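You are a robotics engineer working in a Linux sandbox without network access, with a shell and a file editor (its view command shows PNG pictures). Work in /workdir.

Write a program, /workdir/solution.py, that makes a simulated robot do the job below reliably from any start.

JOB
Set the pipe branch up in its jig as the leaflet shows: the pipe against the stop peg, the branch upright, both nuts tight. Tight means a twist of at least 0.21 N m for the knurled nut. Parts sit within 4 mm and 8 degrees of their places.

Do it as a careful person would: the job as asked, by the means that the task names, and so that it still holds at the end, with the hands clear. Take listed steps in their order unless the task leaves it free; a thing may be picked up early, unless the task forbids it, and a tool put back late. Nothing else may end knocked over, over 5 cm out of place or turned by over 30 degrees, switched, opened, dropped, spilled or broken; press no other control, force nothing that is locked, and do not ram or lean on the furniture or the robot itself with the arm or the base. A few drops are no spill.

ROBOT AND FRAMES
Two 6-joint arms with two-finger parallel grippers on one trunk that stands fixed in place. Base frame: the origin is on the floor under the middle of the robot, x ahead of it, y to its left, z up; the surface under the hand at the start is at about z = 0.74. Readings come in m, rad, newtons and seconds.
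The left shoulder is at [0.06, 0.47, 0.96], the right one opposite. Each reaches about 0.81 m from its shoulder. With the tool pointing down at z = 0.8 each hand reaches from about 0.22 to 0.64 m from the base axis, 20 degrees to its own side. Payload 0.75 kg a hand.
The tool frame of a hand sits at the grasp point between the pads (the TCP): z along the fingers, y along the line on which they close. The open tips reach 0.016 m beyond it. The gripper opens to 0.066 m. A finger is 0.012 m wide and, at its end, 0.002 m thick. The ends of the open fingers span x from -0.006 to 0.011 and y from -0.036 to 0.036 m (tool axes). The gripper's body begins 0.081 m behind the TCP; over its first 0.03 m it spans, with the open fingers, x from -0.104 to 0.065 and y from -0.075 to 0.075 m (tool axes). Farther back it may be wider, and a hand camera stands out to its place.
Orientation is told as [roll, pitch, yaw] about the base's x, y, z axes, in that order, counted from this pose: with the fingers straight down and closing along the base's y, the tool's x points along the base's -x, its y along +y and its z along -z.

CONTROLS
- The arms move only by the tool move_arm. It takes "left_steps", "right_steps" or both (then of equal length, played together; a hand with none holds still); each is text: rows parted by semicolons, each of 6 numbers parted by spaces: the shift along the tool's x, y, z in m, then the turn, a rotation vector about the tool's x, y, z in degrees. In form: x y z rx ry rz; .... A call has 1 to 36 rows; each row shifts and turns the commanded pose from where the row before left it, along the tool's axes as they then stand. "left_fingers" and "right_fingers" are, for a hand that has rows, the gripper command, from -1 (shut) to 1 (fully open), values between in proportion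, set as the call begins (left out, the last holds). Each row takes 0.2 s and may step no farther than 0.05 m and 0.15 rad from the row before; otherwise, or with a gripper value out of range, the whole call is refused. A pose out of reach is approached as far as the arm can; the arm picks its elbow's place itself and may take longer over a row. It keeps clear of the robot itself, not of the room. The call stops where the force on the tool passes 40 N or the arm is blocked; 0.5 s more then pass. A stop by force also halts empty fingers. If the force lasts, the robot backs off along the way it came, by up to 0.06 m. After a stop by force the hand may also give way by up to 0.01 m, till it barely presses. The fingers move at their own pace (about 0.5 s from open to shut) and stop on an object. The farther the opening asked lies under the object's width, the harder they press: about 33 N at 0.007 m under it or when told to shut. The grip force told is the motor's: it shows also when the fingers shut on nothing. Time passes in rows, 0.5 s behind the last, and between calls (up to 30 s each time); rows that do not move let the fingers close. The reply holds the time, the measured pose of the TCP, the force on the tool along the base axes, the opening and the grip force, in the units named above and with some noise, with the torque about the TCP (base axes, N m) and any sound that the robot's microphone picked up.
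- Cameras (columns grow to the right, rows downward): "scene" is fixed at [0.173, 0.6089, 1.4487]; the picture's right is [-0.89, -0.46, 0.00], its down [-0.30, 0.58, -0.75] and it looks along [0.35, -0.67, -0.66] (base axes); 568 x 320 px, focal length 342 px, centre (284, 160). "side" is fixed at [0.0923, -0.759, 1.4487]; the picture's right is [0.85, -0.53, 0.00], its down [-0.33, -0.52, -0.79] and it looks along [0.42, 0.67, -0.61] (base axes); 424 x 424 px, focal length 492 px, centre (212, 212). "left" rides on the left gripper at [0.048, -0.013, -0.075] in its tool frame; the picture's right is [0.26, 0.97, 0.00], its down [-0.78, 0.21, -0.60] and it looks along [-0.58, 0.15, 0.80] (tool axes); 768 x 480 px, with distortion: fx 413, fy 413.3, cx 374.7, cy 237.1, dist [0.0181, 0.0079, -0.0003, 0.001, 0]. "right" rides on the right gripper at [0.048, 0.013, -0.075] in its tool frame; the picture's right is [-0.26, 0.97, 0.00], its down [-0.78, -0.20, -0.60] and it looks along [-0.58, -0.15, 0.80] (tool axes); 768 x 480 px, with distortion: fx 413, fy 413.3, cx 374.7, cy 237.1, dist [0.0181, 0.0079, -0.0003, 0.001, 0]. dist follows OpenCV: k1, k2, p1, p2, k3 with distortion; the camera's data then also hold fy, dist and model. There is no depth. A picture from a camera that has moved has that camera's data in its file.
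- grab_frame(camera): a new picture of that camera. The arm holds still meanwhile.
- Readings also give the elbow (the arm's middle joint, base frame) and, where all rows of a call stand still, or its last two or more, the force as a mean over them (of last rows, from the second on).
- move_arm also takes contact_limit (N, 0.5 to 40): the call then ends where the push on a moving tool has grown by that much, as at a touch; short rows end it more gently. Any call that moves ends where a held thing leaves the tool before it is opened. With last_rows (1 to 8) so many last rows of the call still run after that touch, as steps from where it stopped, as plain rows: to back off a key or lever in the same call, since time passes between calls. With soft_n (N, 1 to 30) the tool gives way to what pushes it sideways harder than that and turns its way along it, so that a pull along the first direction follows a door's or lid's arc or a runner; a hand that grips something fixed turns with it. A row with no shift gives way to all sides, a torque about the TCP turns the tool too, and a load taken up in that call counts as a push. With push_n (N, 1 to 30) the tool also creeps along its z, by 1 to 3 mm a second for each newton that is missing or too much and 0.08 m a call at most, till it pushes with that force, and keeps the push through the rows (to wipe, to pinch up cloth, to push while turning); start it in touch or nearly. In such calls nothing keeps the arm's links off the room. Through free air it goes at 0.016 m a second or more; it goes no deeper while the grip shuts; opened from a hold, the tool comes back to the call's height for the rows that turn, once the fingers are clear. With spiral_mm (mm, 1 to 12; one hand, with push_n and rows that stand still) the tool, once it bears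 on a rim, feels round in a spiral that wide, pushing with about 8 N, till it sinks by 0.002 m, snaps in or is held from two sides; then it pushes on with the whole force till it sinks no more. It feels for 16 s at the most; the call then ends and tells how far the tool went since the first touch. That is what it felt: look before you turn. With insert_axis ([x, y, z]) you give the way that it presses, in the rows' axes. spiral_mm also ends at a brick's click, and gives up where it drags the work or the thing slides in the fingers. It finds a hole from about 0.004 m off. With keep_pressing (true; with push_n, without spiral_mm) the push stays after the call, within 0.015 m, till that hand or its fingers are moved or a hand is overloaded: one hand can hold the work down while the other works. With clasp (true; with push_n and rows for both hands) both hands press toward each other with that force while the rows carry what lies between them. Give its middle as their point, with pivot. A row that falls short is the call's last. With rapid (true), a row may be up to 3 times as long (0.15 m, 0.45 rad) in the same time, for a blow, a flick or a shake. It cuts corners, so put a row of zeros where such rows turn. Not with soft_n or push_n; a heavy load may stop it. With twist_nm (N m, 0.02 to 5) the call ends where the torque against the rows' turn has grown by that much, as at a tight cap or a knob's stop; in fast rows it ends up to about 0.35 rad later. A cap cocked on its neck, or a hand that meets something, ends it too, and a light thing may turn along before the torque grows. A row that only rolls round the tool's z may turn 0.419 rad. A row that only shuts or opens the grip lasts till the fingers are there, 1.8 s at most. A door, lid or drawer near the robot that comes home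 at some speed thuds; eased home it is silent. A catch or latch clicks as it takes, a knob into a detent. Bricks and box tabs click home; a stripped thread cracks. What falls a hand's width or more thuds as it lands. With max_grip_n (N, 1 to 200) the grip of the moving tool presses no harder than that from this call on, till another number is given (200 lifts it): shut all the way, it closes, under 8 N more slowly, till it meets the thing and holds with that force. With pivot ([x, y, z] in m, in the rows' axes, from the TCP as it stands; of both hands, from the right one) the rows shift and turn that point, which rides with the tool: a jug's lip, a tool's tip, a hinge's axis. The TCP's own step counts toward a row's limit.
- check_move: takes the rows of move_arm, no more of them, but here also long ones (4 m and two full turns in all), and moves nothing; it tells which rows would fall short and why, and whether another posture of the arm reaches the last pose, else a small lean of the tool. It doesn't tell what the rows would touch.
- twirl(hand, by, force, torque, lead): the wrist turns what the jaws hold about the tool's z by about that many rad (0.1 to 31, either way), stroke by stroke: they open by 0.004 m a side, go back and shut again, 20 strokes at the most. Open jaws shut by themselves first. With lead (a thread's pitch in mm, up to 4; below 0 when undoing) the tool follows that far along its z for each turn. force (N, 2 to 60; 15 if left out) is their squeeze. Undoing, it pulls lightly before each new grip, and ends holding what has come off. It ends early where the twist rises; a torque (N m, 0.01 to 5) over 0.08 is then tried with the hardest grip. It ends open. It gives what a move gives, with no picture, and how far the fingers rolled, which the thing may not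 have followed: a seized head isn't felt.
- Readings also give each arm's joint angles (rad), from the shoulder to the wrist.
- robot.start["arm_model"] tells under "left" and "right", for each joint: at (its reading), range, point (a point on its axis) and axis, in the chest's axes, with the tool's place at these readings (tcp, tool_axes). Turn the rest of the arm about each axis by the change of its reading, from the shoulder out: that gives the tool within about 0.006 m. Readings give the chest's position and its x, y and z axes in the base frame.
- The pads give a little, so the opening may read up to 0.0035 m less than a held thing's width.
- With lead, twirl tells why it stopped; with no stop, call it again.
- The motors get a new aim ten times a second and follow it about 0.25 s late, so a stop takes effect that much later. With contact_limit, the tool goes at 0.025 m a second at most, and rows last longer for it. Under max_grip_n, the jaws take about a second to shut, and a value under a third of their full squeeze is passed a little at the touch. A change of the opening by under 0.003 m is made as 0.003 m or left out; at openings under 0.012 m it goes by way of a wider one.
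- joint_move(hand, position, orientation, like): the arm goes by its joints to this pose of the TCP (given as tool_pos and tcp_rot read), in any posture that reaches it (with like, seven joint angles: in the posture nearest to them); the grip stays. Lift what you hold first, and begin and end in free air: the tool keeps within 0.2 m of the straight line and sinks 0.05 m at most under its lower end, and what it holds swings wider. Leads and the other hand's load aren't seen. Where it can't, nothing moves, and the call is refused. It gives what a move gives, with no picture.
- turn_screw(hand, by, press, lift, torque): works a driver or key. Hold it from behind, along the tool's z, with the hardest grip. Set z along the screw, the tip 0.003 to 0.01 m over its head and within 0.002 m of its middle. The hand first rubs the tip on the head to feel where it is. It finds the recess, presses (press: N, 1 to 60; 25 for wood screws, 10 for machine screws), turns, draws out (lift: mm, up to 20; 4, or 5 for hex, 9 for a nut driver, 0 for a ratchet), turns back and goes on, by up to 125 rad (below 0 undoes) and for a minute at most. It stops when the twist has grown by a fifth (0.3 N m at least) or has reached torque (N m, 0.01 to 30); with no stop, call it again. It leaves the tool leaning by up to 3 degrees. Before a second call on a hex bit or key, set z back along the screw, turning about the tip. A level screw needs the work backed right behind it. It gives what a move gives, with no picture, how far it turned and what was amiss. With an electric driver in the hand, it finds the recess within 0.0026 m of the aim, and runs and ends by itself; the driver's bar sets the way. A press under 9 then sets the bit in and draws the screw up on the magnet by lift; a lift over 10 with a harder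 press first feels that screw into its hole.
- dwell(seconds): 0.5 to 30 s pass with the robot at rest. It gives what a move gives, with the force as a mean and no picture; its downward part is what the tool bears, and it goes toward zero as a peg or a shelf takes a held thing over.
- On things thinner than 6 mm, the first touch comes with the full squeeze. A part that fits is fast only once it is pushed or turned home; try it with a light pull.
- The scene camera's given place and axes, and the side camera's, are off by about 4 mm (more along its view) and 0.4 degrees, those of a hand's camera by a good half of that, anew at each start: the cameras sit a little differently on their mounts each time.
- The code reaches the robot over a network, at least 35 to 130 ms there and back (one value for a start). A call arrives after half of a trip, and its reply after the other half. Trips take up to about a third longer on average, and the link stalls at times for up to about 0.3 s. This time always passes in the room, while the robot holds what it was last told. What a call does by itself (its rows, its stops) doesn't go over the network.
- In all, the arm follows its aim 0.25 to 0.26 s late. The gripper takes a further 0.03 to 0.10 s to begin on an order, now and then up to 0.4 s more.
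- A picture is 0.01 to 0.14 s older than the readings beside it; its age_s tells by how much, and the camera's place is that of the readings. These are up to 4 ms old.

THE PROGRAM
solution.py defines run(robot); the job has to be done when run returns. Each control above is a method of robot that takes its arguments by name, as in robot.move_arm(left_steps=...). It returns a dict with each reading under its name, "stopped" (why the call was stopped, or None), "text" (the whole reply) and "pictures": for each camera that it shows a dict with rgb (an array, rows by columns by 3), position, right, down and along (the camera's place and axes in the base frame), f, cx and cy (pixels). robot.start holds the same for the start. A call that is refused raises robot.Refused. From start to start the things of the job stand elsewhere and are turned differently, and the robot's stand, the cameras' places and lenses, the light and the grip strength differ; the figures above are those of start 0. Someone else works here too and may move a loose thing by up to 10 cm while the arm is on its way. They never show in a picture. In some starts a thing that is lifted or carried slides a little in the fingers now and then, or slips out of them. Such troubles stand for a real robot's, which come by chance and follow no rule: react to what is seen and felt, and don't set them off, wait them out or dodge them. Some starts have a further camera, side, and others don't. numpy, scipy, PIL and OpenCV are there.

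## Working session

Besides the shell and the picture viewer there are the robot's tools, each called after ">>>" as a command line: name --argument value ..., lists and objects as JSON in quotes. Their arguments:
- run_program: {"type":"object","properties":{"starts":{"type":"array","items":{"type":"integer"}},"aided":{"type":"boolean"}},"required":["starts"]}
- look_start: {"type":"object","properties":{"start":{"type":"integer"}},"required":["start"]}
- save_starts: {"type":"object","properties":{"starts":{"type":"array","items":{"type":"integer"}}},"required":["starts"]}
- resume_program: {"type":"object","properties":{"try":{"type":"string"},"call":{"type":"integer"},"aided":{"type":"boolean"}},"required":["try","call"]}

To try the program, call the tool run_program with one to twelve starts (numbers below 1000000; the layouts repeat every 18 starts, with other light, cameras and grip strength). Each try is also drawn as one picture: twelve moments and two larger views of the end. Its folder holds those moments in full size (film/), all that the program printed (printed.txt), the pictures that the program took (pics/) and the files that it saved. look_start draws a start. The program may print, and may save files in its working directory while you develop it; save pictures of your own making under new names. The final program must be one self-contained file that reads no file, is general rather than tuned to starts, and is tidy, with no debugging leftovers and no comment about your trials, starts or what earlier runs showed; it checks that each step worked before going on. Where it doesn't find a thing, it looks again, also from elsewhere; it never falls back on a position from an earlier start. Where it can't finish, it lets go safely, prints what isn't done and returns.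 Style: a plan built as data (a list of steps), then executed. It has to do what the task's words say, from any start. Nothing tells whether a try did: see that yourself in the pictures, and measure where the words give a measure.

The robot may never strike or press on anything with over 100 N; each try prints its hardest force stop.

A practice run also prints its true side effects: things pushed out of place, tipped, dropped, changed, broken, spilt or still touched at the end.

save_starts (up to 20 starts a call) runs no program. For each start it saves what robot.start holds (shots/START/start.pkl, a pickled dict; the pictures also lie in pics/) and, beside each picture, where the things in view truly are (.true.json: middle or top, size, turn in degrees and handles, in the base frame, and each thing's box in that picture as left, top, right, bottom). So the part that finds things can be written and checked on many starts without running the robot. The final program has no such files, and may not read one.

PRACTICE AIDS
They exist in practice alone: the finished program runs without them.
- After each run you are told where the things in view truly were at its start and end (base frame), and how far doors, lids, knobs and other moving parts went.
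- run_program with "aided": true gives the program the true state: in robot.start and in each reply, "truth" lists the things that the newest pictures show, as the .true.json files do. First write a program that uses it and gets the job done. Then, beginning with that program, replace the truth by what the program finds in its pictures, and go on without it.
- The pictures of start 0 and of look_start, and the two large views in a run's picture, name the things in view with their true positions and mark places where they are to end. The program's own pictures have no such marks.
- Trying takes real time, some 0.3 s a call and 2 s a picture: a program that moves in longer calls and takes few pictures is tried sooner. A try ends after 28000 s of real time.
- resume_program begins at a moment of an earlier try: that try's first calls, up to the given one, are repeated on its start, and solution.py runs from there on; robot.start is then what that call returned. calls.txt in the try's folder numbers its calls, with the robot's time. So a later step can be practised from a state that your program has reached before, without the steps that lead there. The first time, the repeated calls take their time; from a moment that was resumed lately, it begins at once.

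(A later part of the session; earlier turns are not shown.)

```bash
cd /workdir && cat src/80_work*
```

```text
# ---------------------------------------------------------------- handling parts

PITCH = 1.25 * MM
TIGHT = 0.21        # the twist in N m that a tight nut withstands
TWISTS = (0.26, 0.26, 0.32, 0.32)       # what it is tried with, beyond the arm's own friction, each under a fresh grip


@dataclass
class Step:
    """One part of the leaflet: its place on the jig, and how it goes there."""
    name: str
    kind: Kind
    place: np.ndarray
    entry: float = 0        # from how far above its landing it is guided, in mm
    on: str = None          # the loose part that guides it
    proud: float = 0        # how far above its place it lands, in mm
    aside: tuple = (0, 0, 0)        # from where it is brought up against a stop before it is lowered, in mm
    play: float = 3.2       # how far from its place it may be seen to sit, in mm
    finish: str = None      # what is done with it once it has landed, before the hand lets go
    sweeps: tuple = (0,)    # see Halt; the longest first


class Fitter(Bench):
    """Takes parts from the table to their places."""

    def __init__(self, robot, plan):
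        super().__init__(robot)
        self.steps = {step.name: step for step in plan}
        self.parts = {step.name: Part(step.kind, step.place, self.belief) for step in plan}

    def seat(self, step):
        """A step's place, moved with the mouth of the part that guides it."""
        if not step.on or self.parts[step.on] not in self.fitted:
            return step.place
        mouth = step.place[:3, 3] + step.entry * MM * UP
        moved = carry(self.parts[step.on].at @ inverse(self.steps[step.on].place), mouth * UP)
        return shift(*(moved - mouth) * [1, 1, 0]) @ step.place

    # planning

    def resting_places(self, step, around):
        """Halts at which a part can be put down to take it by another grip or with the other hand."""
        kind, ground = step.kind, around.plus(self.jig)
        if kind is PIPE:
            clear_of_stop = at_mm(*2 * np.array(step.aside)) @ step.place
            return [Halt(clear_of_stop @ roll, self.jig, around, 0.03) for roll in ROLLS[1:]]
        spots = table_grid(FRONT + self.base.value[:2, 3], 0.02).reshape(-1, 2)
        free = cv2.distanceTransform((ground.heights < 4 * MM).astype(np.uint8), cv2.DIST_L2, 5) * CELL
        room = np.minimum(free[Ground.cells(spots)], 0.09)
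        middle = carry(self.base.value, (0.36, 0, 0))[:2]
        halts = []
        for wanted in (middle, middle + (-0.04, -0.12), middle + (-0.04, 0.12)):
            spot = spots[(np.linalg.norm(spots - wanted, axis=1) - 3 * room).argmin()]
            for number, rest in enumerate(kind.rests):
                centred = shift(*-carry(rest, kind.shape.middle)[:2]) @ rest
                turned = 1 if kind.round and lean(rest) % np.pi < 0.1 else 12
                for at in shift(*spot) @ turns(turned) @ centred:
                    if ground.depth(carry(at, kind.shape.skin), 15 * MM) < 2 * MM:
                        halts.append(Halt(at, self.jig, around, cost=0.5 + 2 * (number > 0)))
        return halts

    def surroundings(self, part, views):
        near = Ground.of_views(views, self.bodies() + [part.body], top=0.06)
        sunk = min(carry(part.at, part.kind.shape.skin)[:, 2].min(), 0)
        return Halt(shift(z=-sunk) @ part.at, self.jig, self.clutter.without(part.body).plus(near))

    def choose(self, part, step, start, shunned, direct=True):
        """The next transfer on a part's way to its place."""
        rise, seen = (step.entry + step.proud) * MM + 0.03, self.clutter.without(part.body)
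        ends = [Halt(self.seat(step), self.jig, seen, rise, sweep, rank) for rank, sweep in enumerate(step.sweeps)]
        if self.threaded(part, step):
            return first_transfer(self.arms, part.kind, ends[-1], ends)
        transfer = first_transfer(self.arms, part.kind, start, ends, (), shunned, direct)
        if transfer is None or transfer.cost > TRANSFER + 1:
            between = self.resting_places(step, start.seen)
            transfer = first_transfer(self.arms, part.kind, start, ends, between, shunned, direct)
        return transfer

    def hemmed_in(self, step):
        """Whether a step's part stands where the parts that go in before it would bar the way to it."""
        before = takewhile(lambda other: other is not step, self.steps.values())
        built = self.jig.plus(Ground.of_bodies([(other.kind.shape, other.place) for other in before]))
        for lead in self.leads(step.kind, self.overview, self.work_area, step.kind.rests[:1])[:1]:
            seen = self.clutter.without((step.kind.shape, lead))
            now, later = (min(Halt(lead, jig, seen).grip_costs(arm, step.kind).min() for arm in self.arms)
                          for jig in (self.jig, built))
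            return later > now + 3
        return False

    # picking up

    def glance(self, arm, part):
        """Looks once more at a part that the hand is nearing."""
        self.belief.fade(part.guess, 1, lying_doubt(part.kind, part.at, 0.2))
        if not self.look(arm, part)[0].good:
            raise Trouble(f"the {part.kind.name} is no longer where it was")

    def swivel(self, part, start):
        """Pushes one end of a long part that no grip suits, so that it points more at the nearer shoulder."""
        arm = min(self.arms, key=lambda a: np.linalg.norm(a.outwards(part.at[:3, 3])))
        cost, hand, way = best_push(arm, part.kind, start)
        if part.kind not in (STRAP, VEE) or abs(start.at[2, 2]) < 0.9 or np.isinf(cost):
            raise Trouble(f"no hand can take the {part.kind.name} to its place")
        self.travel(arm, shift(z=0.035) @ hand @ shift(z=-0.02), 0.03)
        self.glance(arm, part)
        hand = shift(*(part.at - start.at)[:2, 3]) @ hand
        arm.set_fingers(0)
        arm.hover(hand, 8 * MM)
        arm.creep(hand, TIP[:3, 3], 1.5 * MM)
        arm.glide(way @ hand, pace=0.003)
        arm.glide(shift(z=0.01) @ arm.hand @ shift(z=-0.04))
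        self.clutter = self.clutter.without(part.body)

    def pick(self, part, transfer):
        arm, grip = transfer.arm, transfer.grip
        self.travel(arm, part.at @ grip @ shift(z=-STAND_OFF), opening_for(transfer.width))
        self.glance(arm, part)
        arm.glide(part.at @ grip @ shift(z=-0.03))
        self.glance(arm, part)
        hand = part.at @ grip
        arm.hover(hand, 6 * MM)
        arm.creep(hand, PINCH[:3, 3], 1.1 * MM)
        slip = step_of(inverse(arm.hand @ PINCH) @ hand @ PINCH) * [1, 0, 1, 0, 1, 0]
        arm.width = transfer.width
        arm.set_fingers(0)
        if not arm.gripping:
            raise Trouble(f"the fingers did not close on the {part.kind.name}")
        self.clutter = self.clutter.without(part.body)
        held = PINCH @ nudge(slip) @ inverse(grip @ PINCH)
        unsure = doubt([1.2, 0.4, 1.2], [1.5, 2.5, 1.5], inverse(held) @ PINCH)
        self.belief.reset(part.guess, held, unsure)
        part.holder, arm.load = arm, part
        arm.lift(transfer.start.rise)
        self.check_load(arm)

    def sees_load(self, arm, *others):
        """Learns anew how the part sits in the fingers, where it may have slid, and where other parts are."""
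        part = arm.load
        pinch, roll = inverse(part.guess.value) @ PINCH, doubt(0, [5 * (part.kind is PIPE), 0, 0])
        for millimetres, degrees in (*SLIDES, SLIDES[-1]):
            self.belief.fade(part.guess, 1, doubt(millimetres, degrees, pinch) + roll)
            if self.look(arm, *others, part)[-1].plain:
                return True
        return False

    def check_load(self, arm, *others):
        if not (arm.gripping and self.sees_load(arm, *others)):
            raise Trouble(f"the {arm.load.kind.name} is not to be seen in the fingers")

    # putting down

    def engaged(self, arm, goal, entry):
        """The pose of the hand at which its load has just begun to engage on its way to a goal."""
        return shift(z=entry - MM) @ goal @ inverse(arm.load.guess.value)

    def bring(self, arm, goal, entry, base=(), aside=np.zeros(3)):
        """Brings the load to just above where it begins to engage; goal() is the pose at which it is to end."""
        above = shift(*aside + 0.03 * UP) @ self.engaged(arm, goal(), entry)
        if np.hypot(*(above @ PINCH - arm.hand @ PINCH)[:2, 3]) < 0.02 and arm.load.kind is PIPE:
            arm.glide(above, pace=0.008)
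        else:
            self.travel(arm, above)
        self.check_load(arm, *base)
        if self.jig.depth(carry(goal() @ inverse(arm.load.guess.value), HAND_POINTS), 0) > 0:
            raise Trouble(f"the {arm.load.kind.name} has swung too far in the fingers")
        arm.hover(self.engaged(arm, goal(), entry), 12 * MM, aside)
        self.check_load(arm, *base)
        arm.creep(self.engaged(arm, goal(), entry), arm.load.guess.value[:3, 3], (0.6 if entry else 1.0) * MM, 3.5 * MM)

    def sink(self, arm, goal, entry, firmly=False):
        """Lowers the load till it bears; where it hangs above its goal, stirs it to find the way in."""
        shifts, stirs = 3 * firmly, [2, 3, 4, 5][:2 + 2 * firmly]
        for _ in range(60):
            foot, height = arm.load.guess.value[:3, 3], (arm.load.at - goal)[2, 3]
            aside, _, turns = arm.miss(self.engaged(arm, goal, entry), foot)
            guided, bearing = height < entry - 2.5 * MM, arm.force[2] > LIGHT
            askew = entry and lean(inverse(goal) @ arm.load.at) > 8 * DEG
            if not arm.gripping or askew or height < -6 * MM or (bearing and height < 2 * MM):
                return
            if guided and arm.force[2] < (FIRM if firmly else 1.5 * LIGHT):
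                arm.push(foot, -np.clip(height, 2 * MM, 4 * MM) * UP, ALL_JOINTS)
            elif not guided and not bearing:
                arm.lower(2 * MM, 0.7 * turns * (aside > 0.7 * MM))
            elif not guided and shifts and aside > 0.5 * MM:
                shifts -= 1
                arm.inch(turns)
            elif stirs and (guided or firmly):
                arm.stir(foot, stirs.pop(0) * MM)
            else:
                return
            if arm.force[2] > LIGHT and (arm.load.at - goal)[2, 3] > 2 * MM:
                self.sees_load(arm)

    def ease(self, arm):
        """Takes the push off what the hand bears on."""
        if arm.lag[2] < 2 * MM:
            arm.inch(arm.dip(arm.lag[2] - 4 * MM))

    def unload(self, arm):
        part = arm.load
        if part:
            self.belief.reset(part.guess, part.at, doubt(1.2, 2))
            part.holder = arm.load = None

    def let_go(self, arm):
        """Opens the fingers as far as there is room, and backs off."""
        self.ease(arm)
        self.unload(arm)
        ground, opening = self.jig.plus(self.clutter), opening_for(arm.width)
        wider = min(opening + 12 * MM, WIDEST)
        if ground.depth(carry(arm.hand, finger_points(wider)), 3 * MM) < -MM:
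            opening = wider
        arm.set_fingers(max(opening, min(arm.opening + 10 * MM, WIDEST)))
        arm.glide(arm.hand @ shift(z=-0.03), pace=0.006)
        arm.glide(shift(z=0.01) @ arm.hand @ shift(z=-0.03))

    def set_down(self, arm, goal):
        part = arm.load
        self.bring(arm, lambda: goal, 0)
        self.sink(arm, goal, 0)
        self.let_go(arm)
        if goal[2, 3] < PIPE_AXIS * MM / 2:
            self.clutter = self.clutter.plus(Ground.of_bodies([part.body]))

    def insert(self, part, step, transfer):
        arm, entry = transfer.arm, step.entry * MM
        twin = inverse(transfer.end.at) @ transfer.goal
        base = [self.parts[step.on]] if step.on else []

        def goal():
            sight = unit((arm.hand @ arm.mount.value)[:3, 2] * [1, 1, 0])
            return shift(*farther * MM * sight) @ at_mm(z=step.proud) @ self.seat(step) @ twin

        # A single camera errs most along its line of sight, so later tries aim a little to either side on it.
        for farther in (0, 0, 0.8, -0.8, 1.5, -1.5):
            for guide in base:
                self.belief.fade(guide.guess, 1, doubt([0.8, 0.8, 0.2], 1))
            self.bring(arm, goal, entry, base, np.array(step.aside) * MM)
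            with suppress(Trouble):
                self.sink(arm, goal(), entry, firmly=entry > 0 and not base)
            self.check_load(arm)
            height = (part.at - goal())[2, 3]
            if height < 6 * MM and (height < 0.4 * entry or not entry):
                break
            arm.lift(max(entry + 0.02 - height, 0.01), pace=0.004)
        else:
            raise Trouble(f"the {step.name} does not go into its place")
        if step.finish:
            getattr(self, step.finish)(part, step, transfer)
        self.let_go(arm)

    # finishing touches

    def plumb(self, part, step, transfer):
        """Slides the load that has landed, and with it the loose parts under it, into the line of its place."""
        self.ease(transfer.arm)
        for _ in range(9):
            aside = (step.place - part.at)[:3, 3] * [1, 1, 0]
            if np.linalg.norm(aside) < 0.9 * MM:
                return
            with suppress(Trouble):
                transfer.arm.push(part.guess.value[:3, 3], 0.7 * unit(aside) * min(np.linalg.norm(aside), 2 * MM))

    def screw(self, part, step, transfer):
        """Turns a nut down its stud, stroke by stroke, till fresh grips can no longer turn it."""
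        arm, axis = transfer.arm, step.place[:3, 3]
        stroke = -2 * np.pi * transfer.end.sweep / len(part.kind.twins)
        height, angle, stalls, running = part.at[2, 3] - axis[2], 0.0, 0, []
        self.ease(arm)
        self.unload(arm)
        for count in range(int(14 * MM / PITCH * 2 * np.pi / -stroke)):
            hand = shift(z=height) @ transfer.goal @ transfer.grip
            arm.check(arm.circle(hand, axis, angle, 0, opening_for(transfer.width)))
            if count % 4 == 0 or angle > 0.9 * stroke:
                self.belief.reset(part.guess, shift(z=height) @ step.place, doubt([0.3, 0.3, 1.5], [1, 1, 0]))
                if self.look(arm, part)[0].good:
                    height = max(part.at[2, 3] - axis[2], 0)
            if stalls >= len(TWISTS):
                return
            arm.creep(hand, PINCH[:3, 3], 2.5 * MM)
            seated, twist = height < 1.5 * MM, TWISTS[int(stalls)]
            stopped = arm.circle(shift(z=-1.5 * MM) @ hand, axis, 0, max(stroke, -0.6) if stalls else stroke, 0,
                                 0.005 if seated else 0.015, twist_nm=twist)
            if not arm.gripping:
                break
            angle = heading(arm.hand @ inverse(hand))
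            height = max(height + PITCH * angle / (2 * np.pi), 0)
            running += [] if stopped else [arm.moment[2]]
            withstood = "torque" in stopped if stopped else running[-1] > np.median(running) + TIGHT
            stalls += seated * (1 if withstood else 0.5 * (twist > TWISTS[0]))      # the fingers may slip at the last
        raise Trouble(f"the {step.name} does not screw down")

    def threaded(self, part, step):
        """Whether a nut has caught its thread."""
        off = (part.at - step.place)[:3, 3]
        return step.finish == "screw" and np.hypot(*off[:2]) < 3 * MM and abs(off[2]) < (step.proud + 3) * MM

    def screw_on(self, part, step, transfer):
        """Takes a fresh hold of a nut that is on its thread, and goes on screwing."""
        arm = transfer.arm
        hand = shift(z=(part.at - step.place)[2, 3]) @ transfer.goal @ transfer.grip
        self.travel(arm, hand @ shift(z=-STAND_OFF), opening_for(transfer.width))
        self.glance(arm, part)
        arm.width = transfer.width
        arm.glide(hand @ shift(z=-0.012), pace=0.008)
        self.screw(part, step, transfer)
        self.let_go(arm)

    # one step of the leaflet

    def in_place(self, part, step, share=1.0):
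        distance, angle = part.kind.misfit(part.at, step.place)
        return distance < share * step.play * MM and angle < share * 6.5 * DEG

    def seen_in_place(self, step, views=None):
        """Whether a step's part shows in its place, in these views or in close ones from two sides."""
        part = self.parts[step.name]
        self.belief.fade(part.guess, 1, doubt(1.5, 2))
        views = views or self.study(self.seat(step)[:3, 3], 0.2)
        return self.shown(part, views) > 0.56 and self.in_place(part, step)

    def sits(self, part, step):
        """Looks whether a part that has just been let go is in its place."""
        return self.look(self.active, part)[0].good and self.in_place(part, step, 0.7) or self.seen_in_place(step)

    def secure_guide(self, step):
        """Looks afresh at the loose part that guides a step's part, and puts it back if it has left its place."""
        guide = self.steps.get(step.on)
        if guide and guide.on and not self.seen_in_place(guide):
            self.fitted.remove(self.parts[guide.name])
            self.chart()
            self.do(guide)

    def put_back(self, arm, origin, hand):
        """Takes the load back to where it lay when the hand, at that pose, picked it up."""
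        skin = arm.load.kind.shape.skin
        with suppress(Trouble):
            arm.lift(0.03, pace=0.006)
        swung = hand @ arm.load.guess.value
        swung = shift(z=carry(origin, skin)[:, 2].min() - carry(swung, skin)[:, 2].min()) @ swung
        for goal in (origin, origin, swung):
            with suppress(Trouble):
                if arm.holding and self.jig.depth(carry(arm.load.at, skin), 0) < MM:
                    self.set_down(arm, goal)

    def free_hand(self, origin, hand):
        """Frees the working hand after trouble; a load that cannot be put back is set down where it is."""
        arm = self.active
        with suppress(Trouble):
            arm.set_fingers(None)
        if arm.holding:
            self.put_back(arm, origin, hand)
            if not arm.load:
                return
        with suppress(Trouble):
            if arm.holding:
                self.sink(arm, shift(z=origin[2, 3] - arm.load.at[2, 3]) @ arm.load.at, 0)
        with suppress(Trouble):
            self.let_go(arm)

    def advance(self, part, step, shunned, early):
        """Takes a part one stage on its way; tells whether that was the last."""
        views = self.find(part)
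        if self.in_place(part, step) and step.finish != "screw":
            return True
        start = self.surroundings(part, views)
        transfer = self.choose(part, step, start, shunned, not early)
        if transfer is None:
            self.swivel(part, start)
            return False
        origin = part.at
        try:
            if self.threaded(part, step):
                self.screw_on(part, step, transfer)
            elif transfer.final:
                self.pick(part, transfer)
                self.insert(part, step, transfer)
            else:
                self.pick(part, transfer)
                self.set_down(transfer.arm, transfer.goal)
        except Exception:
            shunned.append(origin @ transfer.grip)
            self.free_hand(origin, shunned[-1])
            raise
        return early or transfer.final

    def do(self, step, early=False):
        """Puts a step's part in its place, or, early, only where it can be had later."""
        part, shunned, trouble = self.parts[step.name], [], f"the {step.name} does not stay in its place"
        for _ in range(14):
            try:
                if not early:
                    self.secure_guide(step)
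                if not self.advance(part, step, shunned, early):
                    continue
                if early:
                    return
                if self.sits(part, step):
                    self.fitted.append(part)
                    return self.chart()
            except Trouble as error:
                trouble = error
        raise GiveUp(trouble)

    def review(self):
        """Looks the work over and names the steps not done; a part in its place vouches for the one it hides."""
        views = self.study(PIPE_AXIS * MM * UP, 0.33) if self.fitted else []
        done, borne_out = [], set()
        for step in reversed(self.steps.values()):
            if self.parts[step.name] in self.fitted and (step.name in borne_out or self.seen_in_place(step, views)
                                                         or self.seen_in_place(step)):
                done.append(step.name)
                borne_out.add(step.on)
        return [name for name in self.steps if name not in done]

    def withdraw(self):
        """Takes both hands clear of the work."""
        for arm in self.arms:
            for _ in range(3):
                with suppress(Trouble):
                    self.park(arm)
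                    break
```

```bash
cd /workdir && cat src/90_run* src/20_things* && cat dev/t18.py
```

```text
# ---------------------------------------------------------------- the leaflet

STRAP_TOP = HEEL_TOP + 10.2
THREAD = 7.8        # how far above the strap a nut meets its thread
PIPE_Y = -1.1       # the middle of the pipe when its end bears on the peg
SADDLE_FOOT = PIPE_AXIS + PIPE_RADIUS - 8.1
BRANCH_FOOT = SADDLE_FOOT + 16.3


def strap(name, y):
    return Step(name, STRAP, at_mm(STUD_X - 2.5, y, HEEL_TOP + 0.4), STUD_TOP - HEEL_TOP)


def nut(name, y):
    return Step(name, NUT, at_mm(STUD_X, y, STRAP_TOP), STUD_TOP - STRAP_TOP - THREAD, proud=THREAD,
                finish="screw", sweeps=(5, 4, 3, 2))


PLAN = [
    Step("right vee block", VEE, at_mm(0, -DOWEL_Y, PLATE_TOP), 15),
    Step("left vee block", VEE, at_mm(0, DOWEL_Y, PLATE_TOP), 15),
    Step("stop peg", PEG, at_mm(0, PEG_Y, PLATE_TOP - 14), 14),
    Step("pipe", PIPE, at_mm(0, PIPE_Y, PIPE_AXIS) @ rot_z(90 * DEG), aside=(0, 5, 0), play=2, finish="plumb"),
    Step("saddle", SADDLE, at_mm(0, PIPE_Y, SADDLE_FOOT) @ rot_z(90 * DEG), 8.2, on="pipe"),
    strap("right strap", -STUD_Y),
    strap("left strap", STUD_Y),
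    nut("right nut", -STUD_Y),
    nut("left nut", STUD_Y),
    Step("branch pipe", BRANCH, at_mm(0, PIPE_Y, BRANCH_FOOT), 13.6, on="saddle", finish="plumb"),
    Step("flange", FLANGE, at_mm(0, PIPE_Y, BRANCH_FOOT + 48), 12, on="branch pipe", finish="plumb"),
]


def begin(fitter):
    """Finds the jig, and frees the parts that the work would hem in."""
    for arm in fitter.arms:
        arm.settle()
    fitter.withdraw()
    if not any(fitter.survey(aside * DEG) for aside in (0, 35, -35)):
        raise GiveUp("the jig is not in sight")
    for step in PLAN:
        if fitter.hemmed_in(step):
            with suppress(GiveUp):
                fitter.do(step, early=True)


def run(robot):
    fitter = Fitter(robot, PLAN)
    try:
        begin(fitter)
        for step in PLAN:
            fitter.do(step)
    except Exception as reason:
        print(f"Stopped: {reason}.")
    missing = fitter.review()
    fitter.withdraw()
    print(f"Not done: {', '.join(missing)}." if missing else "The pipe branch is set up in its jig.")


# ---------------------------------------------------------------- the jig and its parts
# The world frame lies on the table under the middle of the clamped pipe, with the pipe along y.

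PLATE_TOP = 16
DOWEL_X, DOWEL_Y = 36.15, 98
STUD_X, STUD_Y, STUD_TOP = 36.15, 60, PLATE_TOP + 91.1
HEEL_X, HEEL_TOP = 68.1, PLATE_TOP + 62.4
PEG_Y = -128.55
PIPE_RADIUS = 21.2
PIPE_AXIS = PLATE_TOP + 41.9


def jig_shape():
    def on_plate(x, y):
        return at_mm(x, y, PLATE_TOP)

    solids = [brick(-58, 85.8, -154.9, 154.9, 0, PLATE_TOP)]
    dowel = [(0, 0), (3.8, 0), (3.8, 11.7), (2.65, 15.1), (0, 15.1)]
    stud = [(0, 0), (3.8, 0), (3.8, 89.5), (3.1, 91.1), (0, 91.1)]
    heel = [(0, 0), (7.85, 0), (7.85, 62.3), (3, 62.3), (3, 73.7), (1.5, 76), (0, 76)]
    for end in (-1, 1):
        solids += [Lathe(stud, on_plate(STUD_X, end * STUD_Y), rings=[1, 3]),
                   Lathe(heel, on_plate(HEEL_X, end * STUD_Y), rings=[1, 2, 5])]
        for side in (-1, 1):
            solids += [Lathe(dowel, on_plate(side * DOWEL_X, end * DOWEL_Y), rings=[1, 3]),
                       rod(5.2, 0, 1.3, on_plate(13.9 + side * 59.9, end * 142.9), rings=[2])]
    return Shape(solids, [rod(5.9, 0, PLATE_TOP, at_mm(y=PEG_Y), rings=[2])])


def vee_shape():
    half = [(46.1, 0), (46.1, 9.7), (26.15, 9.7), (26.15, 34), (22.1, 34)]
    outline = half + [(0, 11.9)] + [(-x, z) for x, z in half[::-1]]
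    return Shape([Prism(outline, 24)], [rod(4.3, 0, 9.7, at_mm(x)) for x in (-DOWEL_X, DOWEL_X)])


def strap_shape():
    return Shape([brick(-45.2, 45.2, -10.9, 10.9, 0, 9.7)],
                 [rod(4.55, 0, 9.7, at_mm(2.5)), rod(3.5, 0, 9.7, at_mm(34.4))])


def cut_curve(radius, pipe_radius, pipe_axis):
    """Where an upright cylinder meets the top of a pipe that lies along x at that height."""
    r, big = radius * MM, pipe_radius * MM
    return loop_points(lambda a: np.c_[r * np.cos(a), r * np.sin(a),
                                       pipe_axis * MM + np.sqrt(big ** 2 - (r * np.sin(a)) ** 2)], r)


ALONG_X = rot_y(np.pi / 2)
PIPE_HOLE = Shape([rod(PIPE_RADIUS, -120, 120, ALONG_X, rings=[])], curves=[cut_curve(10, PIPE_RADIUS, 0)],
                  outlined=False)


def pipe_shape():
    mouths = [ring_points(19 * MM, end * 120 * MM) for end in (-1, 1)]
    curves = [(carry(ALONG_X, p), carry(ALONG_X, t)) for p, t in mouths] + PIPE_HOLE.creases
    return Shape([rod(PIPE_RADIUS, -120, 120, ALONG_X)], curves=curves)


def saddle_shape():
    profile = [(7.9, 0), (16.9, 0), (16.9, 29.3), (16.2, 30), (11.55, 30), (10.85, 29.3), (10.85, 16.3), (7.9, 16.3)]
    mouth = rod(21.6, -20, 20, at_mm(z=-13.75) @ ALONG_X, rings=[])
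    return Shape([Lathe(profile, rings=[2, 5, 7])], [mouth], [cut_curve(16.9, 21.8, -13.75)])


def flange_shape():
    profile = [(10.9, 0), (16, 0), (16, 8), (28.85, 8), (28.85, 18), (7.8, 18), (7.8, 12), (10.9, 12)]
    return Shape([Lathe(profile)], [rod(2.8, 8, 18, rot_z(a * DEG) @ at_mm(22.25)) for a in (45, 135, 225, 315)])


def peg_shape():
    profile = [(0, 0), (4.2, 0), (5.8, 1.6), (5.8, 14.2), (7.96, 14.2), (7.96, 61), (7.06, 61.9), (0, 61.9)]
    return Shape([Lathe(profile, rings=[1, 2, 4, 6])])


def branch_shape():
    profile = [(7.9, 0), (9.3, 0), (10.5, 1.3), (10.5, 58.7), (9.3, 60), (7.9, 60)]
    return Shape([Lathe(profile, rings=[0, 2, 3, 4, 5])])


def nut_shape():
    profile = [(4.22, 0), (7.7, 0), (7.7, 6.25), (15.05, 6.25), (15.05, 15.3), (14.05, 16.15), (4.22, 16.15)]
    return Shape([Lathe(profile, rings=[0, 1, 2, 3, 5, 6])], roughness=0.3)


JIG = jig_shape()


def turns(count):
    return np.array([rot_z(2 * np.pi * k / count) for k in range(count)])


class Kind:
    """A kind of part, with its mass in kg.

    clarity: the support that a close picture usually gives its edges.
    twins: the turns that leave it as it was; lookalikes: those that change only its details.
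    rests: the ways in which it can lie, the usual one first.
    pinches: (frame whose y is the closing line, width in mm, cost), one for each set of twins.
    """

    def __init__(self, name, shape, tint, clarity, mass, twins, rests, pinches, lookalikes=turns(1)):
        self.name, self.shape, self.tint, self.clarity, self.mass = name, shape, tint, clarity, mass
        self.twins, self.lookalikes, self.round = twins, lookalikes, len(twins) > 12
        self.rests = [shift(z=-carry(r, shape.skin)[:, 2].min()) @ r for r in rests]
        ways = [rot_y(angle) @ inverse(PINCH) for angle in np.arange(0, 360, 7.5) * DEG]
        grips = [(frame @ way, width * MM, cost) for frame, width, cost in pinches for way in ways
                 if shape.distance(carry(frame @ way, HAND_POINTS)).min() > 12 * MM
                 and shape.distance(carry(frame @ way, finger_points((width + 3) * MM))).min() > 0]
        self.grips, self.widths, self.costs = (np.array(column) for column in zip(*grips))

    def misfit(self, a, b):
        """The distance and the angle between two poses, twins counting as the same."""
        distance = np.linalg.norm(carry(a, self.shape.middle) - carry(b, self.shape.middle))
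        between = inverse(a) @ b @ self.twins
        cosine = between[:, 2, 2] if self.round else (np.trace(between, axis1=1, axis2=2) - 2) / 2
        return distance, np.arccos(np.clip(cosine.max(), -1, 1))


def across(places, width, headings=(0,), spin=rot_z):
    """Pinches at these places, each (x, z, cost), closing at these headings in degrees."""
    return [(at_mm(x, 0, z) @ spin(angle * DEG), width, cost) for x, z, cost in places for angle in headings]


def endwise(x, z, width):
    """Pinches from head to foot, a last resort for a part that has fallen over."""
    return across([(x, z, 8)], width, (90, -90), rot_x)


UPRIGHT, ON_SIDE, ON_HEAD = np.eye(4), rot_x(np.pi / 2), rot_x(np.pi)
ROLLS = np.array([rot_x(angle * DEG) for angle in range(0, 360, 20)])

VEE = Kind("vee block", vee_shape(), "orange", 0.6, 0.31, turns(2), [UPRIGHT, ON_SIDE, ON_HEAD],
           across([(0, 24, 0)], 52, [90]) + across([(17, 15, 0.3), (-17, 15, 0.3), (0, 10, 0.6)], 24)
           + endwise(24, 17, 34))
PEG = Kind("stop peg", peg_shape(), "red", 0.5, 0.085, turns(24), [UPRIGHT, ON_SIDE, ON_HEAD],
           across([(0, 42, 0), (0, 52, 0.3), (0, 57, 1.5), (3, 42, 3), (-3, 42, 3)], 16) + endwise(0, 31, 62))
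PIPE = Kind("pipe", pipe_shape(), "grey", 0.68, 0.52, turns(2), [UPRIGHT],
            across([(0, 0, 0), (12, 0, 1), (-12, 0, 1)], 42, range(0, 180, 10), rot_x), ROLLS)
SADDLE = Kind("saddle", saddle_shape(), "dark", 0.6, 0.1, turns(2), [UPRIGHT, ON_SIDE, ON_HEAD],
              across([(0, 18.5, 0), (0, 22.5, 0.5)], 34, range(0, 180, 15)), turns(12)[:6])
STRAP = Kind("strap", strap_shape(), "dark", 0.7, 0.14, turns(1), [UPRIGHT],
             across([(x, z, ((x - 2.5) / 16) ** 2 + (z - 8) / 3) for x in (-22, -8, 8, 22) for z in (8, 9.5, 11)],
                    22, (0, 180)), turns(2))
NUT = Kind("nut", nut_shape(), "brass", 0.6, 0.06, turns(24), [UPRIGHT, ON_HEAD, ON_SIDE],
           across([(0, 11, 0.3), (0, 13, 0), (0, 4.8, 3)], 30))
BRANCH = Kind("branch pipe", branch_shape(), "dark", 0.55, 0.07, turns(24), [UPRIGHT, ON_SIDE],
              across([(0, 40, 0), (0, 50, 0.3), (0, 55, 1.5), (2, 40, 3), (-2, 40, 3)], 21) + endwise(0, 30, 60))
FLANGE = Kind("flange", flange_shape(), "light", 0.65, 0.2, turns(4), [UPRIGHT, ON_HEAD, ON_SIDE],
              across([(0, 13, 0), (0, 15, 0.4), (0, 6.8, 3)], 58, range(0, 90, 15)), turns(24)[:6])
"""t18.py kind layouts… : the chain of transfers on the true layouts"""
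from t8 import *
def shelf(b): return Ground(SHELF_TOP * (CELLS[..., 0] < b.base.value[0, 3] + SHELF_FRONT))
def HH(arm,a,kind): return 't%.0f r%.0f s%.0f'%(180-lean(a)/DEG,np.arcsin(a[2,1])/DEG,76-1e3*reserve(arm.joints_for(a),kind.mass))
def chain(b,p,step):
    txt=''
    for _ in range(5):
        start=b.surroundings(p,[]);t=b.choose(p,step,start,[])
        if not t: return 99,txt+' NONE'
        if not txt: cost=t.cost
        txt+=' [%s c%.0f w%.0f %s > %s%s]'%(t.arm.name[0],t.cost,t.width*1e3,HH(t.arm,p.at@t.grip,p.kind),HH(t.arm,t.goal@t.grip,p.kind),' sw%d'%t.end.sweep if t.final else ' L%.0f'%(lean(t.goal)/DEG))
        if t.final: return cost,txt
        p.guess.value=t.goal
    return 99,txt+' LOOP'
if __name__=='__main__':
  keep=Ground.of_views
  for n in map(int,sys.argv[2:]):
    Ground.of_views=keep
    b,P=bench(n);Ground.of_views=lambda *a,**k:Ground.of_bodies([]);b.jig=b.jig.plus(shelf(b))
    for step in PLAN:
        c=[(k,at) for k,at in P if K[k] is step.kind];o=[]
        for k,at in c:
            p=Part(step.kind,step.place,b.belief);p.guess.value=at
            o.append((*(chain(b,p,step) if k in sys.argv[1].split(',') else (0,'')),at))
        for x in o:
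            if x[1]: print(n,step.name,x[1],flush=True)
        at=min(o,key=lambda x:x[0])[2];P=[x for x in P if x[1] is not at]
        b.clutter=b.clutter.without((step.kind.shape,at))
        p.guess.value=step.place;b.parts[step.name]=p;b.fitted.append(p);b.chart()
```

```bash
cd /workdir && cat src/25_belief* src/45_view* && cat dev/dbg.py && cat dev/s.sh dev/l.sh
```

```text
# ---------------------------------------------------------------- what is believed

def doubt(millimetres, degrees, frame=np.eye(4)):
    """The covariance of a small step, told by its spreads in a frame."""
    sizes = np.r_[np.broadcast_to(millimetres, 3) * MM, np.broadcast_to(degrees, 3) * DEG]
    return adjoint(frame) @ np.diag(sizes ** 2) @ adjoint(frame).T


@dataclass(eq=False)
class Guess:
    """A pose, or six joint offsets, with its place in the belief."""
    value: np.ndarray
    index: slice


class Belief:
    """A Kalman filter over the small errors of all guesses.

    A measured step depends on them through links: pairs of a guess and a 6 x 6 matrix.
    """

    def __init__(self):
        self.guesses = []
        self.cov = np.zeros((0, 0))

    def add(self, value, spread):
        guess = Guess(value, slice(len(self.cov), len(self.cov) + 6))
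        self.guesses.append(guess)
        self.cov = np.pad(self.cov, (0, 6))
        self.fade(guess, 0, spread)
        return guess

    def fade(self, guess, kept, spread):
        """Keeps only a share of what is known of a guess's error, and adds new doubt."""
        self.cov[guess.index] *= kept
        self.cov[:, guess.index] *= kept
        self.cov[guess.index, guess.index] += spread

    def reset(self, guess, value, spread):
        guess.value = value
        self.fade(guess, 0, spread)

    def slope(self, links):
        out = np.zeros((6, len(self.cov)))
        for guess, matrix in links:
            out[:, guess.index] += matrix
        return out

    def spread(self, links):
        slope = self.slope(links)
        return slope @ self.cov @ slope.T

    def learn(self, links, info, pull):
        slope = self.slope(links)
        shared = self.cov @ slope.T
        gain = shared @ np.linalg.inv(np.eye(6) + info @ slope @ shared)
        change = gain @ pull
        self.cov = self.cov - gain @ info @ shared.T
        self.cov = (self.cov + self.cov.T) / 2
        for guess in self.guesses:
            step = change[guess.index]
            guess.value = guess.value + step if guess.value.ndim == 1 else guess.value @ nudge(step)


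# ---------------------------------------------------------------- looking

FIT_TRUST = 0.4     # neighbouring edge points share their errors
# How far a held part may have slid in the fingers, in mm and degrees: hardly, a little, a long way.
SLIDES = [([0.5, 0.1, 0.5], [0.3, 1, 0.3]), ([3, 0.3, 3], [2, 6, 2]), ([8, 0.4, 8], [3, 16, 3])]
SWINGS = np.array([0, 9, -9, 18, -18, 28, -28, 40, -40]) * DEG       # and how far it may have swung between them


class View:
    """A picture from a hand's camera, with the posture in which it was taken."""

    def __init__(self, arm, data):
        self.arm, self.opening = arm, arm.opening
        self.picture = Picture(data)
        self.joints = arm.backward(self.picture.told @ inverse(arm.told_mount))
        self.picture.cover(finger_hulls(arm.opening), inverse(arm.mount.value))
        self.resume()

    def resume(self):
        """Makes this the view that the belief about the arm speaks of."""
        self.arm.arrive(self.joints)
        self.camera = self.arm.hand @ self.arm.mount.value
        return self

    def links(self, place):
        """How the errors of the arm make a thing at this place in the world seem to move."""
        arm, back = self.arm, inverse(place)
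        joints = self.joints + arm.offsets.value
        tool = arm.base.value @ arm.forward(joints)
        return [(arm.base, -adjoint(back @ arm.base.value)),
                (arm.offsets, -adjoint(back @ tool) @ arm.jacobian(joints)),
                (arm.slack, -adjoint(back @ tool @ arm.slack.value)),
                (arm.mount, -adjoint(back @ self.camera))]

    def match(self, shape, seen_at, spread, screens=(), tries=1):
        """Fits a shape within a spread, from other starts too while the fit is poor."""
        back = inverse(self.camera)
        screens = [(other, back @ at) for other, at in screens]
        rng = np.random.default_rng(tries)
        best = fit(self.picture, shape, seen_at, spread, screens)
        for _ in range(tries - 1):
            if best.support > 0.5:
                break
            start = rng.multivariate_normal(np.zeros(6), spread, check_valid="ignore")
            best = max(best, fit(self.picture, shape, seen_at, spread, screens, start), key=lambda f: f.score)
        return best

    def learn(self, links, found, plainly=False):
        if found.plain if plainly else found.good:
            self.arm.belief.learn(links, FIT_TRUST * found.info, FIT_TRUST * found.pull)
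            self.camera = self.arm.hand @ self.arm.mount.value
        return found

    def check_mount(self):
        """Learns from the fingers' edges how the camera sits on the hand."""
        mount = self.arm.mount
        links = [(mount, -adjoint(mount.value))]
        hulls, self.picture.fingers = self.picture.fingers, []
        found = self.match(finger_tips(self.opening), inverse(mount.value), self.arm.belief.spread(links))
        self.picture.fingers = hulls
        return self.learn(links, found)

    def check_jig(self, screens=(), tries=1):
        """Learns from the jig where the camera is."""
        links = self.links(np.eye(4))
        return self.learn(links, self.match(JIG, inverse(self.camera), self.arm.belief.spread(links), screens, tries))

    def discover_jig(self, start):
        """Moves the guesses by a first, long step to the jig, without growing surer of them."""
        belief = self.arm.belief
        unsure, links = belief.cov, self.links(np.eye(4))
        found = self.learn(links, fit(self.picture, JIG, inverse(self.camera), belief.spread(links), start=start))
        belief.cov = unsure
        return found

    def follow_swing(self, part, screens):
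        """Guesses afresh how a part sits in this hand if another way fits the picture clearly better."""
        mount, belief = self.arm.mount.value, self.arm.belief
        pinch = inverse(part.guess.value) @ PINCH
        spread, slide = belief.spread([(part.guess, np.eye(6))]) + doubt(0.3, 0.3), doubt(*SLIDES[1], pinch)
        stayed = self.match(part.kind.shape, inverse(mount) @ part.guess.value, spread, screens)
        swung = max((self.match(part.kind.shape, inverse(mount) @ PINCH @ rot_y(angle) @ inverse(pinch),
                                spread + slide, screens) for angle in SWINGS), key=lambda found: found.score)
        if swung.plain and swung.score > stayed.score + 10:
            belief.reset(part.guess, mount @ swung.at, slide)

    def check_part(self, part, screens=(), tries=1):
        """Learns where a part is, on the table or in this hand; beside a load, only from a plain fit."""
        if part is self.arm.load:
            self.follow_swing(part, screens)
            seen_at = inverse(self.arm.mount.value) @ part.guess.value
            links = [(part.guess, np.eye(6)), (self.arm.mount, -adjoint(inverse(seen_at)))]
        else:
            seen_at = inverse(self.camera) @ part.at
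            links = [(part.guess, np.eye(6)), *self.links(part.at)]
        found = self.match(part.kind.shape, seen_at, self.arm.belief.spread(links), screens, tries)
        return self.learn(links, found, plainly=self.arm.load is not None)

    def try_pose(self, shape, at, spread, screens=()):
        """Fits a shape near a pose and learns nothing."""
        return self.match(shape, inverse(self.camera) @ at, spread + self.arm.belief.spread(self.links(at)), screens)
# ---- development harness: logging, checkpoints, resume
import pickle, sys, time, types, traceback, os, io, builtins
np.set_printoptions(precision=1, suppress=True, linewidth=200)
class D: limit = 1e9; n = 0; t = 0; log = None; marks = []; truth = []; depth = 0; fitter = None; t0 = time.time(); reply = None
def L(*a):
    if D.log is None: D.log = open('log.txt', 'w')
    builtins.print(f'{D.n:4d} {D.t:6.1f}', ' ' * D.depth, *a, file=D.log, flush=True)
def print(*a): L('PRINT', *a, traceback.format_exc() if 'Stopped' in a[0] else ''); builtins.print(*a)
class Budget(BaseException): pass
class Rob:
    def __init__(s, r): s.r = r; s.start = r.start; s.Refused = r.Refused
    def __getattr__(s, name):
        f = getattr(s.r, name)
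        def call(**k):
            D.n += 1
            if D.n > D.limit: raise Budget
            out = f(**k); D.t = out.get('time', D.t); D.reply = out
            if name == 'grab_frame': D.truth = out.get('truth') or []; out['pictures'][k['camera']]['n'] = D.n
            if out.get('stopped'): L('STOPPED', out['stopped'])
            if 'sound' in out.get('text', ''): L('SOUND', [l for l in out['text'].splitlines() if 'sound' in l])
            return out
        return call
def P(a): return f'{a[:3,3]*1e3} h{heading(a)/DEG:.1f} l{lean(a)/DEG:.1f}'
def H(a): return f'{carry(a,PINCH[:3,3])*1e3} tilt{180-lean(a)/DEG:.0f} roll{np.arcsin(a[2,1])/DEG:.0f}'
def wrapm(cls, name, after=None, before=None):
    f = getattr(cls, name)
    def g(self, *a, **k):
        if before:
            m = before(self, *a, **k)
            if m: L(m)
        D.depth += 1
        try: out = f(self, *a, **k)
        except Trouble as e: L(f'!! {name}: {e}'); raise
        finally: D.depth -= 1
        if after:
            m = after(self, out, *a, **k)
            if m: L(m)
        return out
    setattr(cls, name, g)
_vi = View.__init__
def vi(self, arm, data): _vi(self, arm, data); self.n = data.get('n')
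View.__init__ = vi
def mark(view, shape, f, label, screens=()):
    back = inverse(view.camera)
    px = trace(view.picture, shape, f.at, [(o, back @ a) for o, a in screens]).pixels
    D.marks.append((view.n, view.arm.name, label, f.support, f.count, px.astype(np.float32), f.at, view.camera, view.opening, view.arm.mount.value))
    return f'[{view.n}] {label} {f.support:.2f}({f.count}) step {f.step[:3]*1e3} {f.step[3:]/DEG}'
wrapm(View, 'check_jig', lambda v, f, screens=(), tries=1: mark(v, JIG, f, 'jig', screens))
def cp(v, f, part, screens=(), tries=1):
    sd = np.sqrt(np.diag(v.arm.belief.cov[part.guess.index, part.guess.index]))
    return mark(v, part.kind.shape, f, part.kind.name, screens) + f' -> {P(part.at)} sd {sd[:3]*1e3} {sd[3:]/DEG}' + (T(part) if part.kind is NUT else '')
wrapm(View, 'check_part', cp)
wrapm(View, 'check_mount', lambda v, f: None if f.good else f'mount {f.support:.2f}')
wrapm(View, 'discover_jig', lambda v, f, s: f'discover {f.support:.2f}')
def A(arm): return f'{H(arm.hand)} lag {arm.lag*1e3} F {arm.force} w {arm.opening*1e3:.1f}'
def I(v): return ' '.join('%.0f' % x for x in v * 1e3)
_inch = Arm.inch
def inch(a, turns):
    q = a.joints; _inch(a, turns); L(f'inch ({I(turns)})>({I(a.joints - q)}) {A(a)}')
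Arm.inch = inch
wrapm(Arm, 'hover', lambda a, o, g, h, *r: f'hover {h*1e3:.0f} over {H(g)} -> {A(a)} miss {I(a.joints_for(g) - a.dip(h) - a.joints)}')
wrapm(Arm, 'circle', lambda a, o, hand, axis, f, l, fi, *r, **k: f'NUT circle {f/DEG:.0f}->{l/DEG:.0f} at {heading(a.hand @ inverse(hand))/DEG:.1f} Mz {a.moment[2]:.2f} {o} {A(a)}')
wrapm(Arm, 'stir', lambda a, o, k, r: f'stir {r*1e3:.1f} -> {A(a)}')
wrapm(Arm, 'glide', lambda a, o, *g, **k: f'glide to {H(g[0])} -> {A(a)}')
wrapm(Arm, 'set_fingers', lambda a, o, w: f'fingers {w} grip {D.reply[a.name+"_finger_force"]} -> {A(a)}')
wrapm(Arm, 'creep', lambda a, o, g, key, *r, **k: 'crept %.1f %.1f' % tuple(1e3 * x for x in a.miss(g, key)[:2]))
wrapm(Bench, 'go', lambda b, o, arm, g, *r: f'go {arm.name} {H(g)} -> {A(arm)} q {arm.joints/DEG}')
wrapm(Bench, 'inspect', lambda b, o, part, lead: f'inspected {bool(o)} {P(part.at)} ' + T(part), lambda b, part, lead: f'inspect {part.kind.name} {P(lead)}')
wrapm(Bench, 'credible', lambda b, o, part, views, edges: f'credible {o} edges {edges:.2f}')
wrapm(Bench, 'survey', lambda b, o, *r: f'surveyed base {P(inverse(b.base.value))} offs {[a.offsets.value/DEG for a in b.arms]}', lambda b, *r: 'survey')
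wrapm(Fitter, 'choose', lambda b, o, *r: f'PLAN {o.arm.name} {"final" if o.final else "relay"}{o.end.sweep or ""} c{o.cost:.1f} w{o.width*1e3:.0f} {H(r[0].at@o.grip)} > {H(o.goal@o.grip)} goal {P(o.goal)}' if o else 'PLAN none')
for _n in ('pick', 'bring', 'let_go', 'set_down', 'insert', 'free_hand', 'plumb', 'screw', 'screw_on', 'swivel'):
    wrapm(Fitter, _n, None, lambda b, *r, _n=_n, **k: _n.upper())
wrapm(Fitter, 'sink', lambda b, o, arm, goal, *r, **k: f'SUNK {(arm.load.at-goal)[:3,3]*1e3} Fz {arm.force[2]}', lambda b, *r, **k: 'SINK')
wrapm(Fitter, 'sees_load', lambda b, o, arm, *r: f'load {o} {P(arm.load.at)} ' + T(arm.load))
wrapm(Fitter, 'sits', lambda b, o, part, step: f'SITS {o} {P(part.at)} ' + T(part))
wrapm(Fitter, 'seen_in_place', lambda b, o, step, *r: f'SEEN {step.name} {o} {P(b.parts[step.name].at)} ' + T(b.parts[step.name]))
wrapm(Fitter, 'review', lambda b, o: f'REVIEW {o} ' + ' '.join('%.1f/%.1f' % (p.kind.misfit(p.at, b.steps[n].place)[0]*1e3, p.kind.misfit(p.at, b.steps[n].place)[1]/DEG) for n, p in b.parts.items() if p in b.fitted))
OX = {0:(0,0),1:(5,0),2:(5,5),3:(5,5),4:(5,10),5:(5,10),6:(5,5),7:(0,0),8:(5,5),9:(5,5),10:(5,5),11:(5,5),12:(0,5),13:(0,0),14:(0,0),15:(0,-5),16:(0,0),17:(0,10)}
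def T(part):
    if not D.truth: return ''
    o = inverse(D.fitter.base.value)[:3, 3]
    origin = np.array([0.471 + 0.05 * round((o[0] - 0.471) / 0.05), -0.06 + 0.05 * round((o[1] + 0.06) / 0.05), 0.74])
    mid = carry(part.at, part.kind.shape.middle)
    t = min(D.truth, key=lambda t: np.linalg.norm(t['centre'] - origin - mid))
    return f"| truth {t['name']} {(t['centre']-origin)*1e3} err {(mid-t['centre']+origin)*1e3} yaw {t['yaw']} tilt {t['tilt']}"
KINDS = {k.name: k for k in (VEE, PEG, PIPE, SADDLE, STRAP, NUT, BRANCH, FLANGE)}
class Pk(pickle.Pickler):
    def persistent_id(s, o):
        if isinstance(o, Rob): return 'robot'
        if isinstance(o, Kind): return o.name
    def reducer_override(s, o):
        if isinstance(o, Picture):
            d = {k: v for k, v in o.__dict__.items() if k not in ('slopes', 'colours', 'rgb', 'open_view')}
            return repic, (d, cv2.imencode('.png', o.rgb)[1], cv2.imencode('.png', o.open_view)[1])
        return NotImplemented
def repic(d, rgb, ov):
    p = Picture(dict(rgb=cv2.imdecode(rgb, -1), f=1, cx=0, cy=0, right=[1,0,0], down=[0,1,0], along=[0,0,1], position=[0,0,0]))
    p.__dict__.update(d); p.open_view = cv2.imdecode(ov, -1); return p
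class Unpk(pickle.Unpickler):
    def persistent_load(s, k): return s.robot if k == 'robot' else KINDS[k]
    def find_class(s, m, n): return globals()[n] if n in globals() and not m.startswith(('numpy', 'builtins', 'scipy')) else super().find_class(m, n)
D.leads = []
_send = Arm.send
def send(self, path, fingers=None, **o):
    before = self.joints.copy(); out = _send(self, path, fingers, **o)
    D.leads.append((D.n, self.name, sys._getframe(2).f_code.co_name, before, np.array(path), self.joints.copy(), self.command, self.force, self.moment, self.load.kind.name if self.load else None))
    return out
Arm.send = send
wrapm(Arm, 'settle', lambda a, o: f'settle -> {A(a)}')
def checkpoint(fitter, k):
    pickle.dump(D.leads, open('leads.pkl', 'wb'))
    m = types.ModuleType(__name__); m.__dict__.update(globals()); sys.modules[__name__] = m
    with open(f'state{k}.pkl', 'wb') as f: Pk(f).dump((fitter, k, D.n))
    pickle.dump(D.marks, open('marks.pkl', 'wb'))
def restore(path, robot):
    u = Unpk(open(path, 'rb')); u.robot = robot; return u.load()
RESUME = None; BUDGET = 450; UPTO = 99; EXTRA = None
_do = Fitter.do
class Enough(BaseException): pass
def do(self, step, early=False):
    k = [s.name for s in PLAN].index(step.name)
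    D.fitter = self
    if k >= UPTO and not early: raise Enough
    if not early: checkpoint(self, k)
    D.limit = D.n + BUDGET
    L(f'===== STEP {k} {step.name} (real {time.time()-D.t0:.0f} s, cpu {time.process_time():.0f} s)')
    try: _do(self, step, early)
    finally: D.limit = D.n + 40
Fitter.do = do
_run = run
def run(robot):
    robot = Rob(robot)
    try:
        if RESUME:
            fitter, k, D.n = restore(RESUME, robot); D.fitter = fitter
            if EXTRA: EXTRA(fitter)
            else:
                fitter.steps = {s.name: s for s in PLAN}
                for step in PLAN[k:]: fitter.do(step)
                fitter.review(); fitter.withdraw()
        else: _run(robot)
        L('END')
    except Enough: L('ENOUGH'); checkpoint(D.fitter, UPTO)
    except (Exception, Budget) as e:
        L('CRASH', traceback.format_exc()); builtins.print('crash', repr(e))
    pickle.dump(D.marks, open('marks.pkl', 'wb')); pickle.dump(D.leads, open('leads.pkl', 'wb'))
    L(f'real {time.time()-D.t0:.0f} s, cpu {time.process_time():.0f} s')

DROP = ()
D.dropped = set()
_pick = Fitter.pick
def pick(self, part, transfer):
    _pick(self, part, transfer)
    if part not in D.dropped and part.kind.name in DROP:
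        D.dropped.add(part); arm = transfer.arm
        rng = np.random.default_rng(int(abs(arm.joints.sum()) * 1e5))
        harsh = rng.uniform() ** 1.5
        for _ in range(30):
            goal = shift(*-0.03 * harsh * unit(arm.outwards(arm.hand[:3, 3])) + 0.07 * harsh * UP) @ arm.hand @ turn(rng.normal(size=3) * (0.05 if part.kind is PIPE else 0.1 + 0.2 * harsh))
            if arm.room(goal) > 0.05: break
        else: goal = shift(z=0.03) @ arm.hand
        arm.glide(goal); arm.set_fingers(WIDEST); L('SOUND DROPPED at', P(part.at))
        raise Trouble('dropped on purpose')
Fitter.pick = pick
#!/bin/bash
# s.sh RUNGLOB [first step] : key lines of logs
for d in /workdir/runs/$1*; do echo "#### $(basename $d)"; sed -n "/STEP ${2:-}/,\$p" $d/log.txt | grep -E 'STEP|PLAN|!!|SUNK|SITS|SEEN .* False|CRASH|SOUND|inspected False|PRINT|Error|END|ENOUGH|survey$|REVIEW|SCREW_ON' | sed -E 's/ +/ /g; s/\[ /[/g; s/^ ?([0-9]+) [0-9.]+ /\1 /; s/ goal .*//; s/ \(real.*//; s/===== //; s/\| truth [a-z ]*/T/; s/ err \[[^]]*\]//; s/; the commanded.*//' | awk '{if($2=="!!"){if($1==p)next;p=$1} print}' | cut -c1-130; tail -1 $d/log.txt; done
#!/bin/bash
# l.sh RUN from to [width]
awk -v a=$2 -v b=$3 '$1>=a && $1<=b' /workdir/runs/$1*/log.txt | sed -E 's/ +/ /g; s/\[ /[/g; s/ \]/]/g; s/^ ?([0-9]+) [0-9.]+ /\1 /; s/ sd \[[^]]*\] \[[^]]*\]//' | grep -v 'jig 0.00(0)' | cut -c1-${4:-150}
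```

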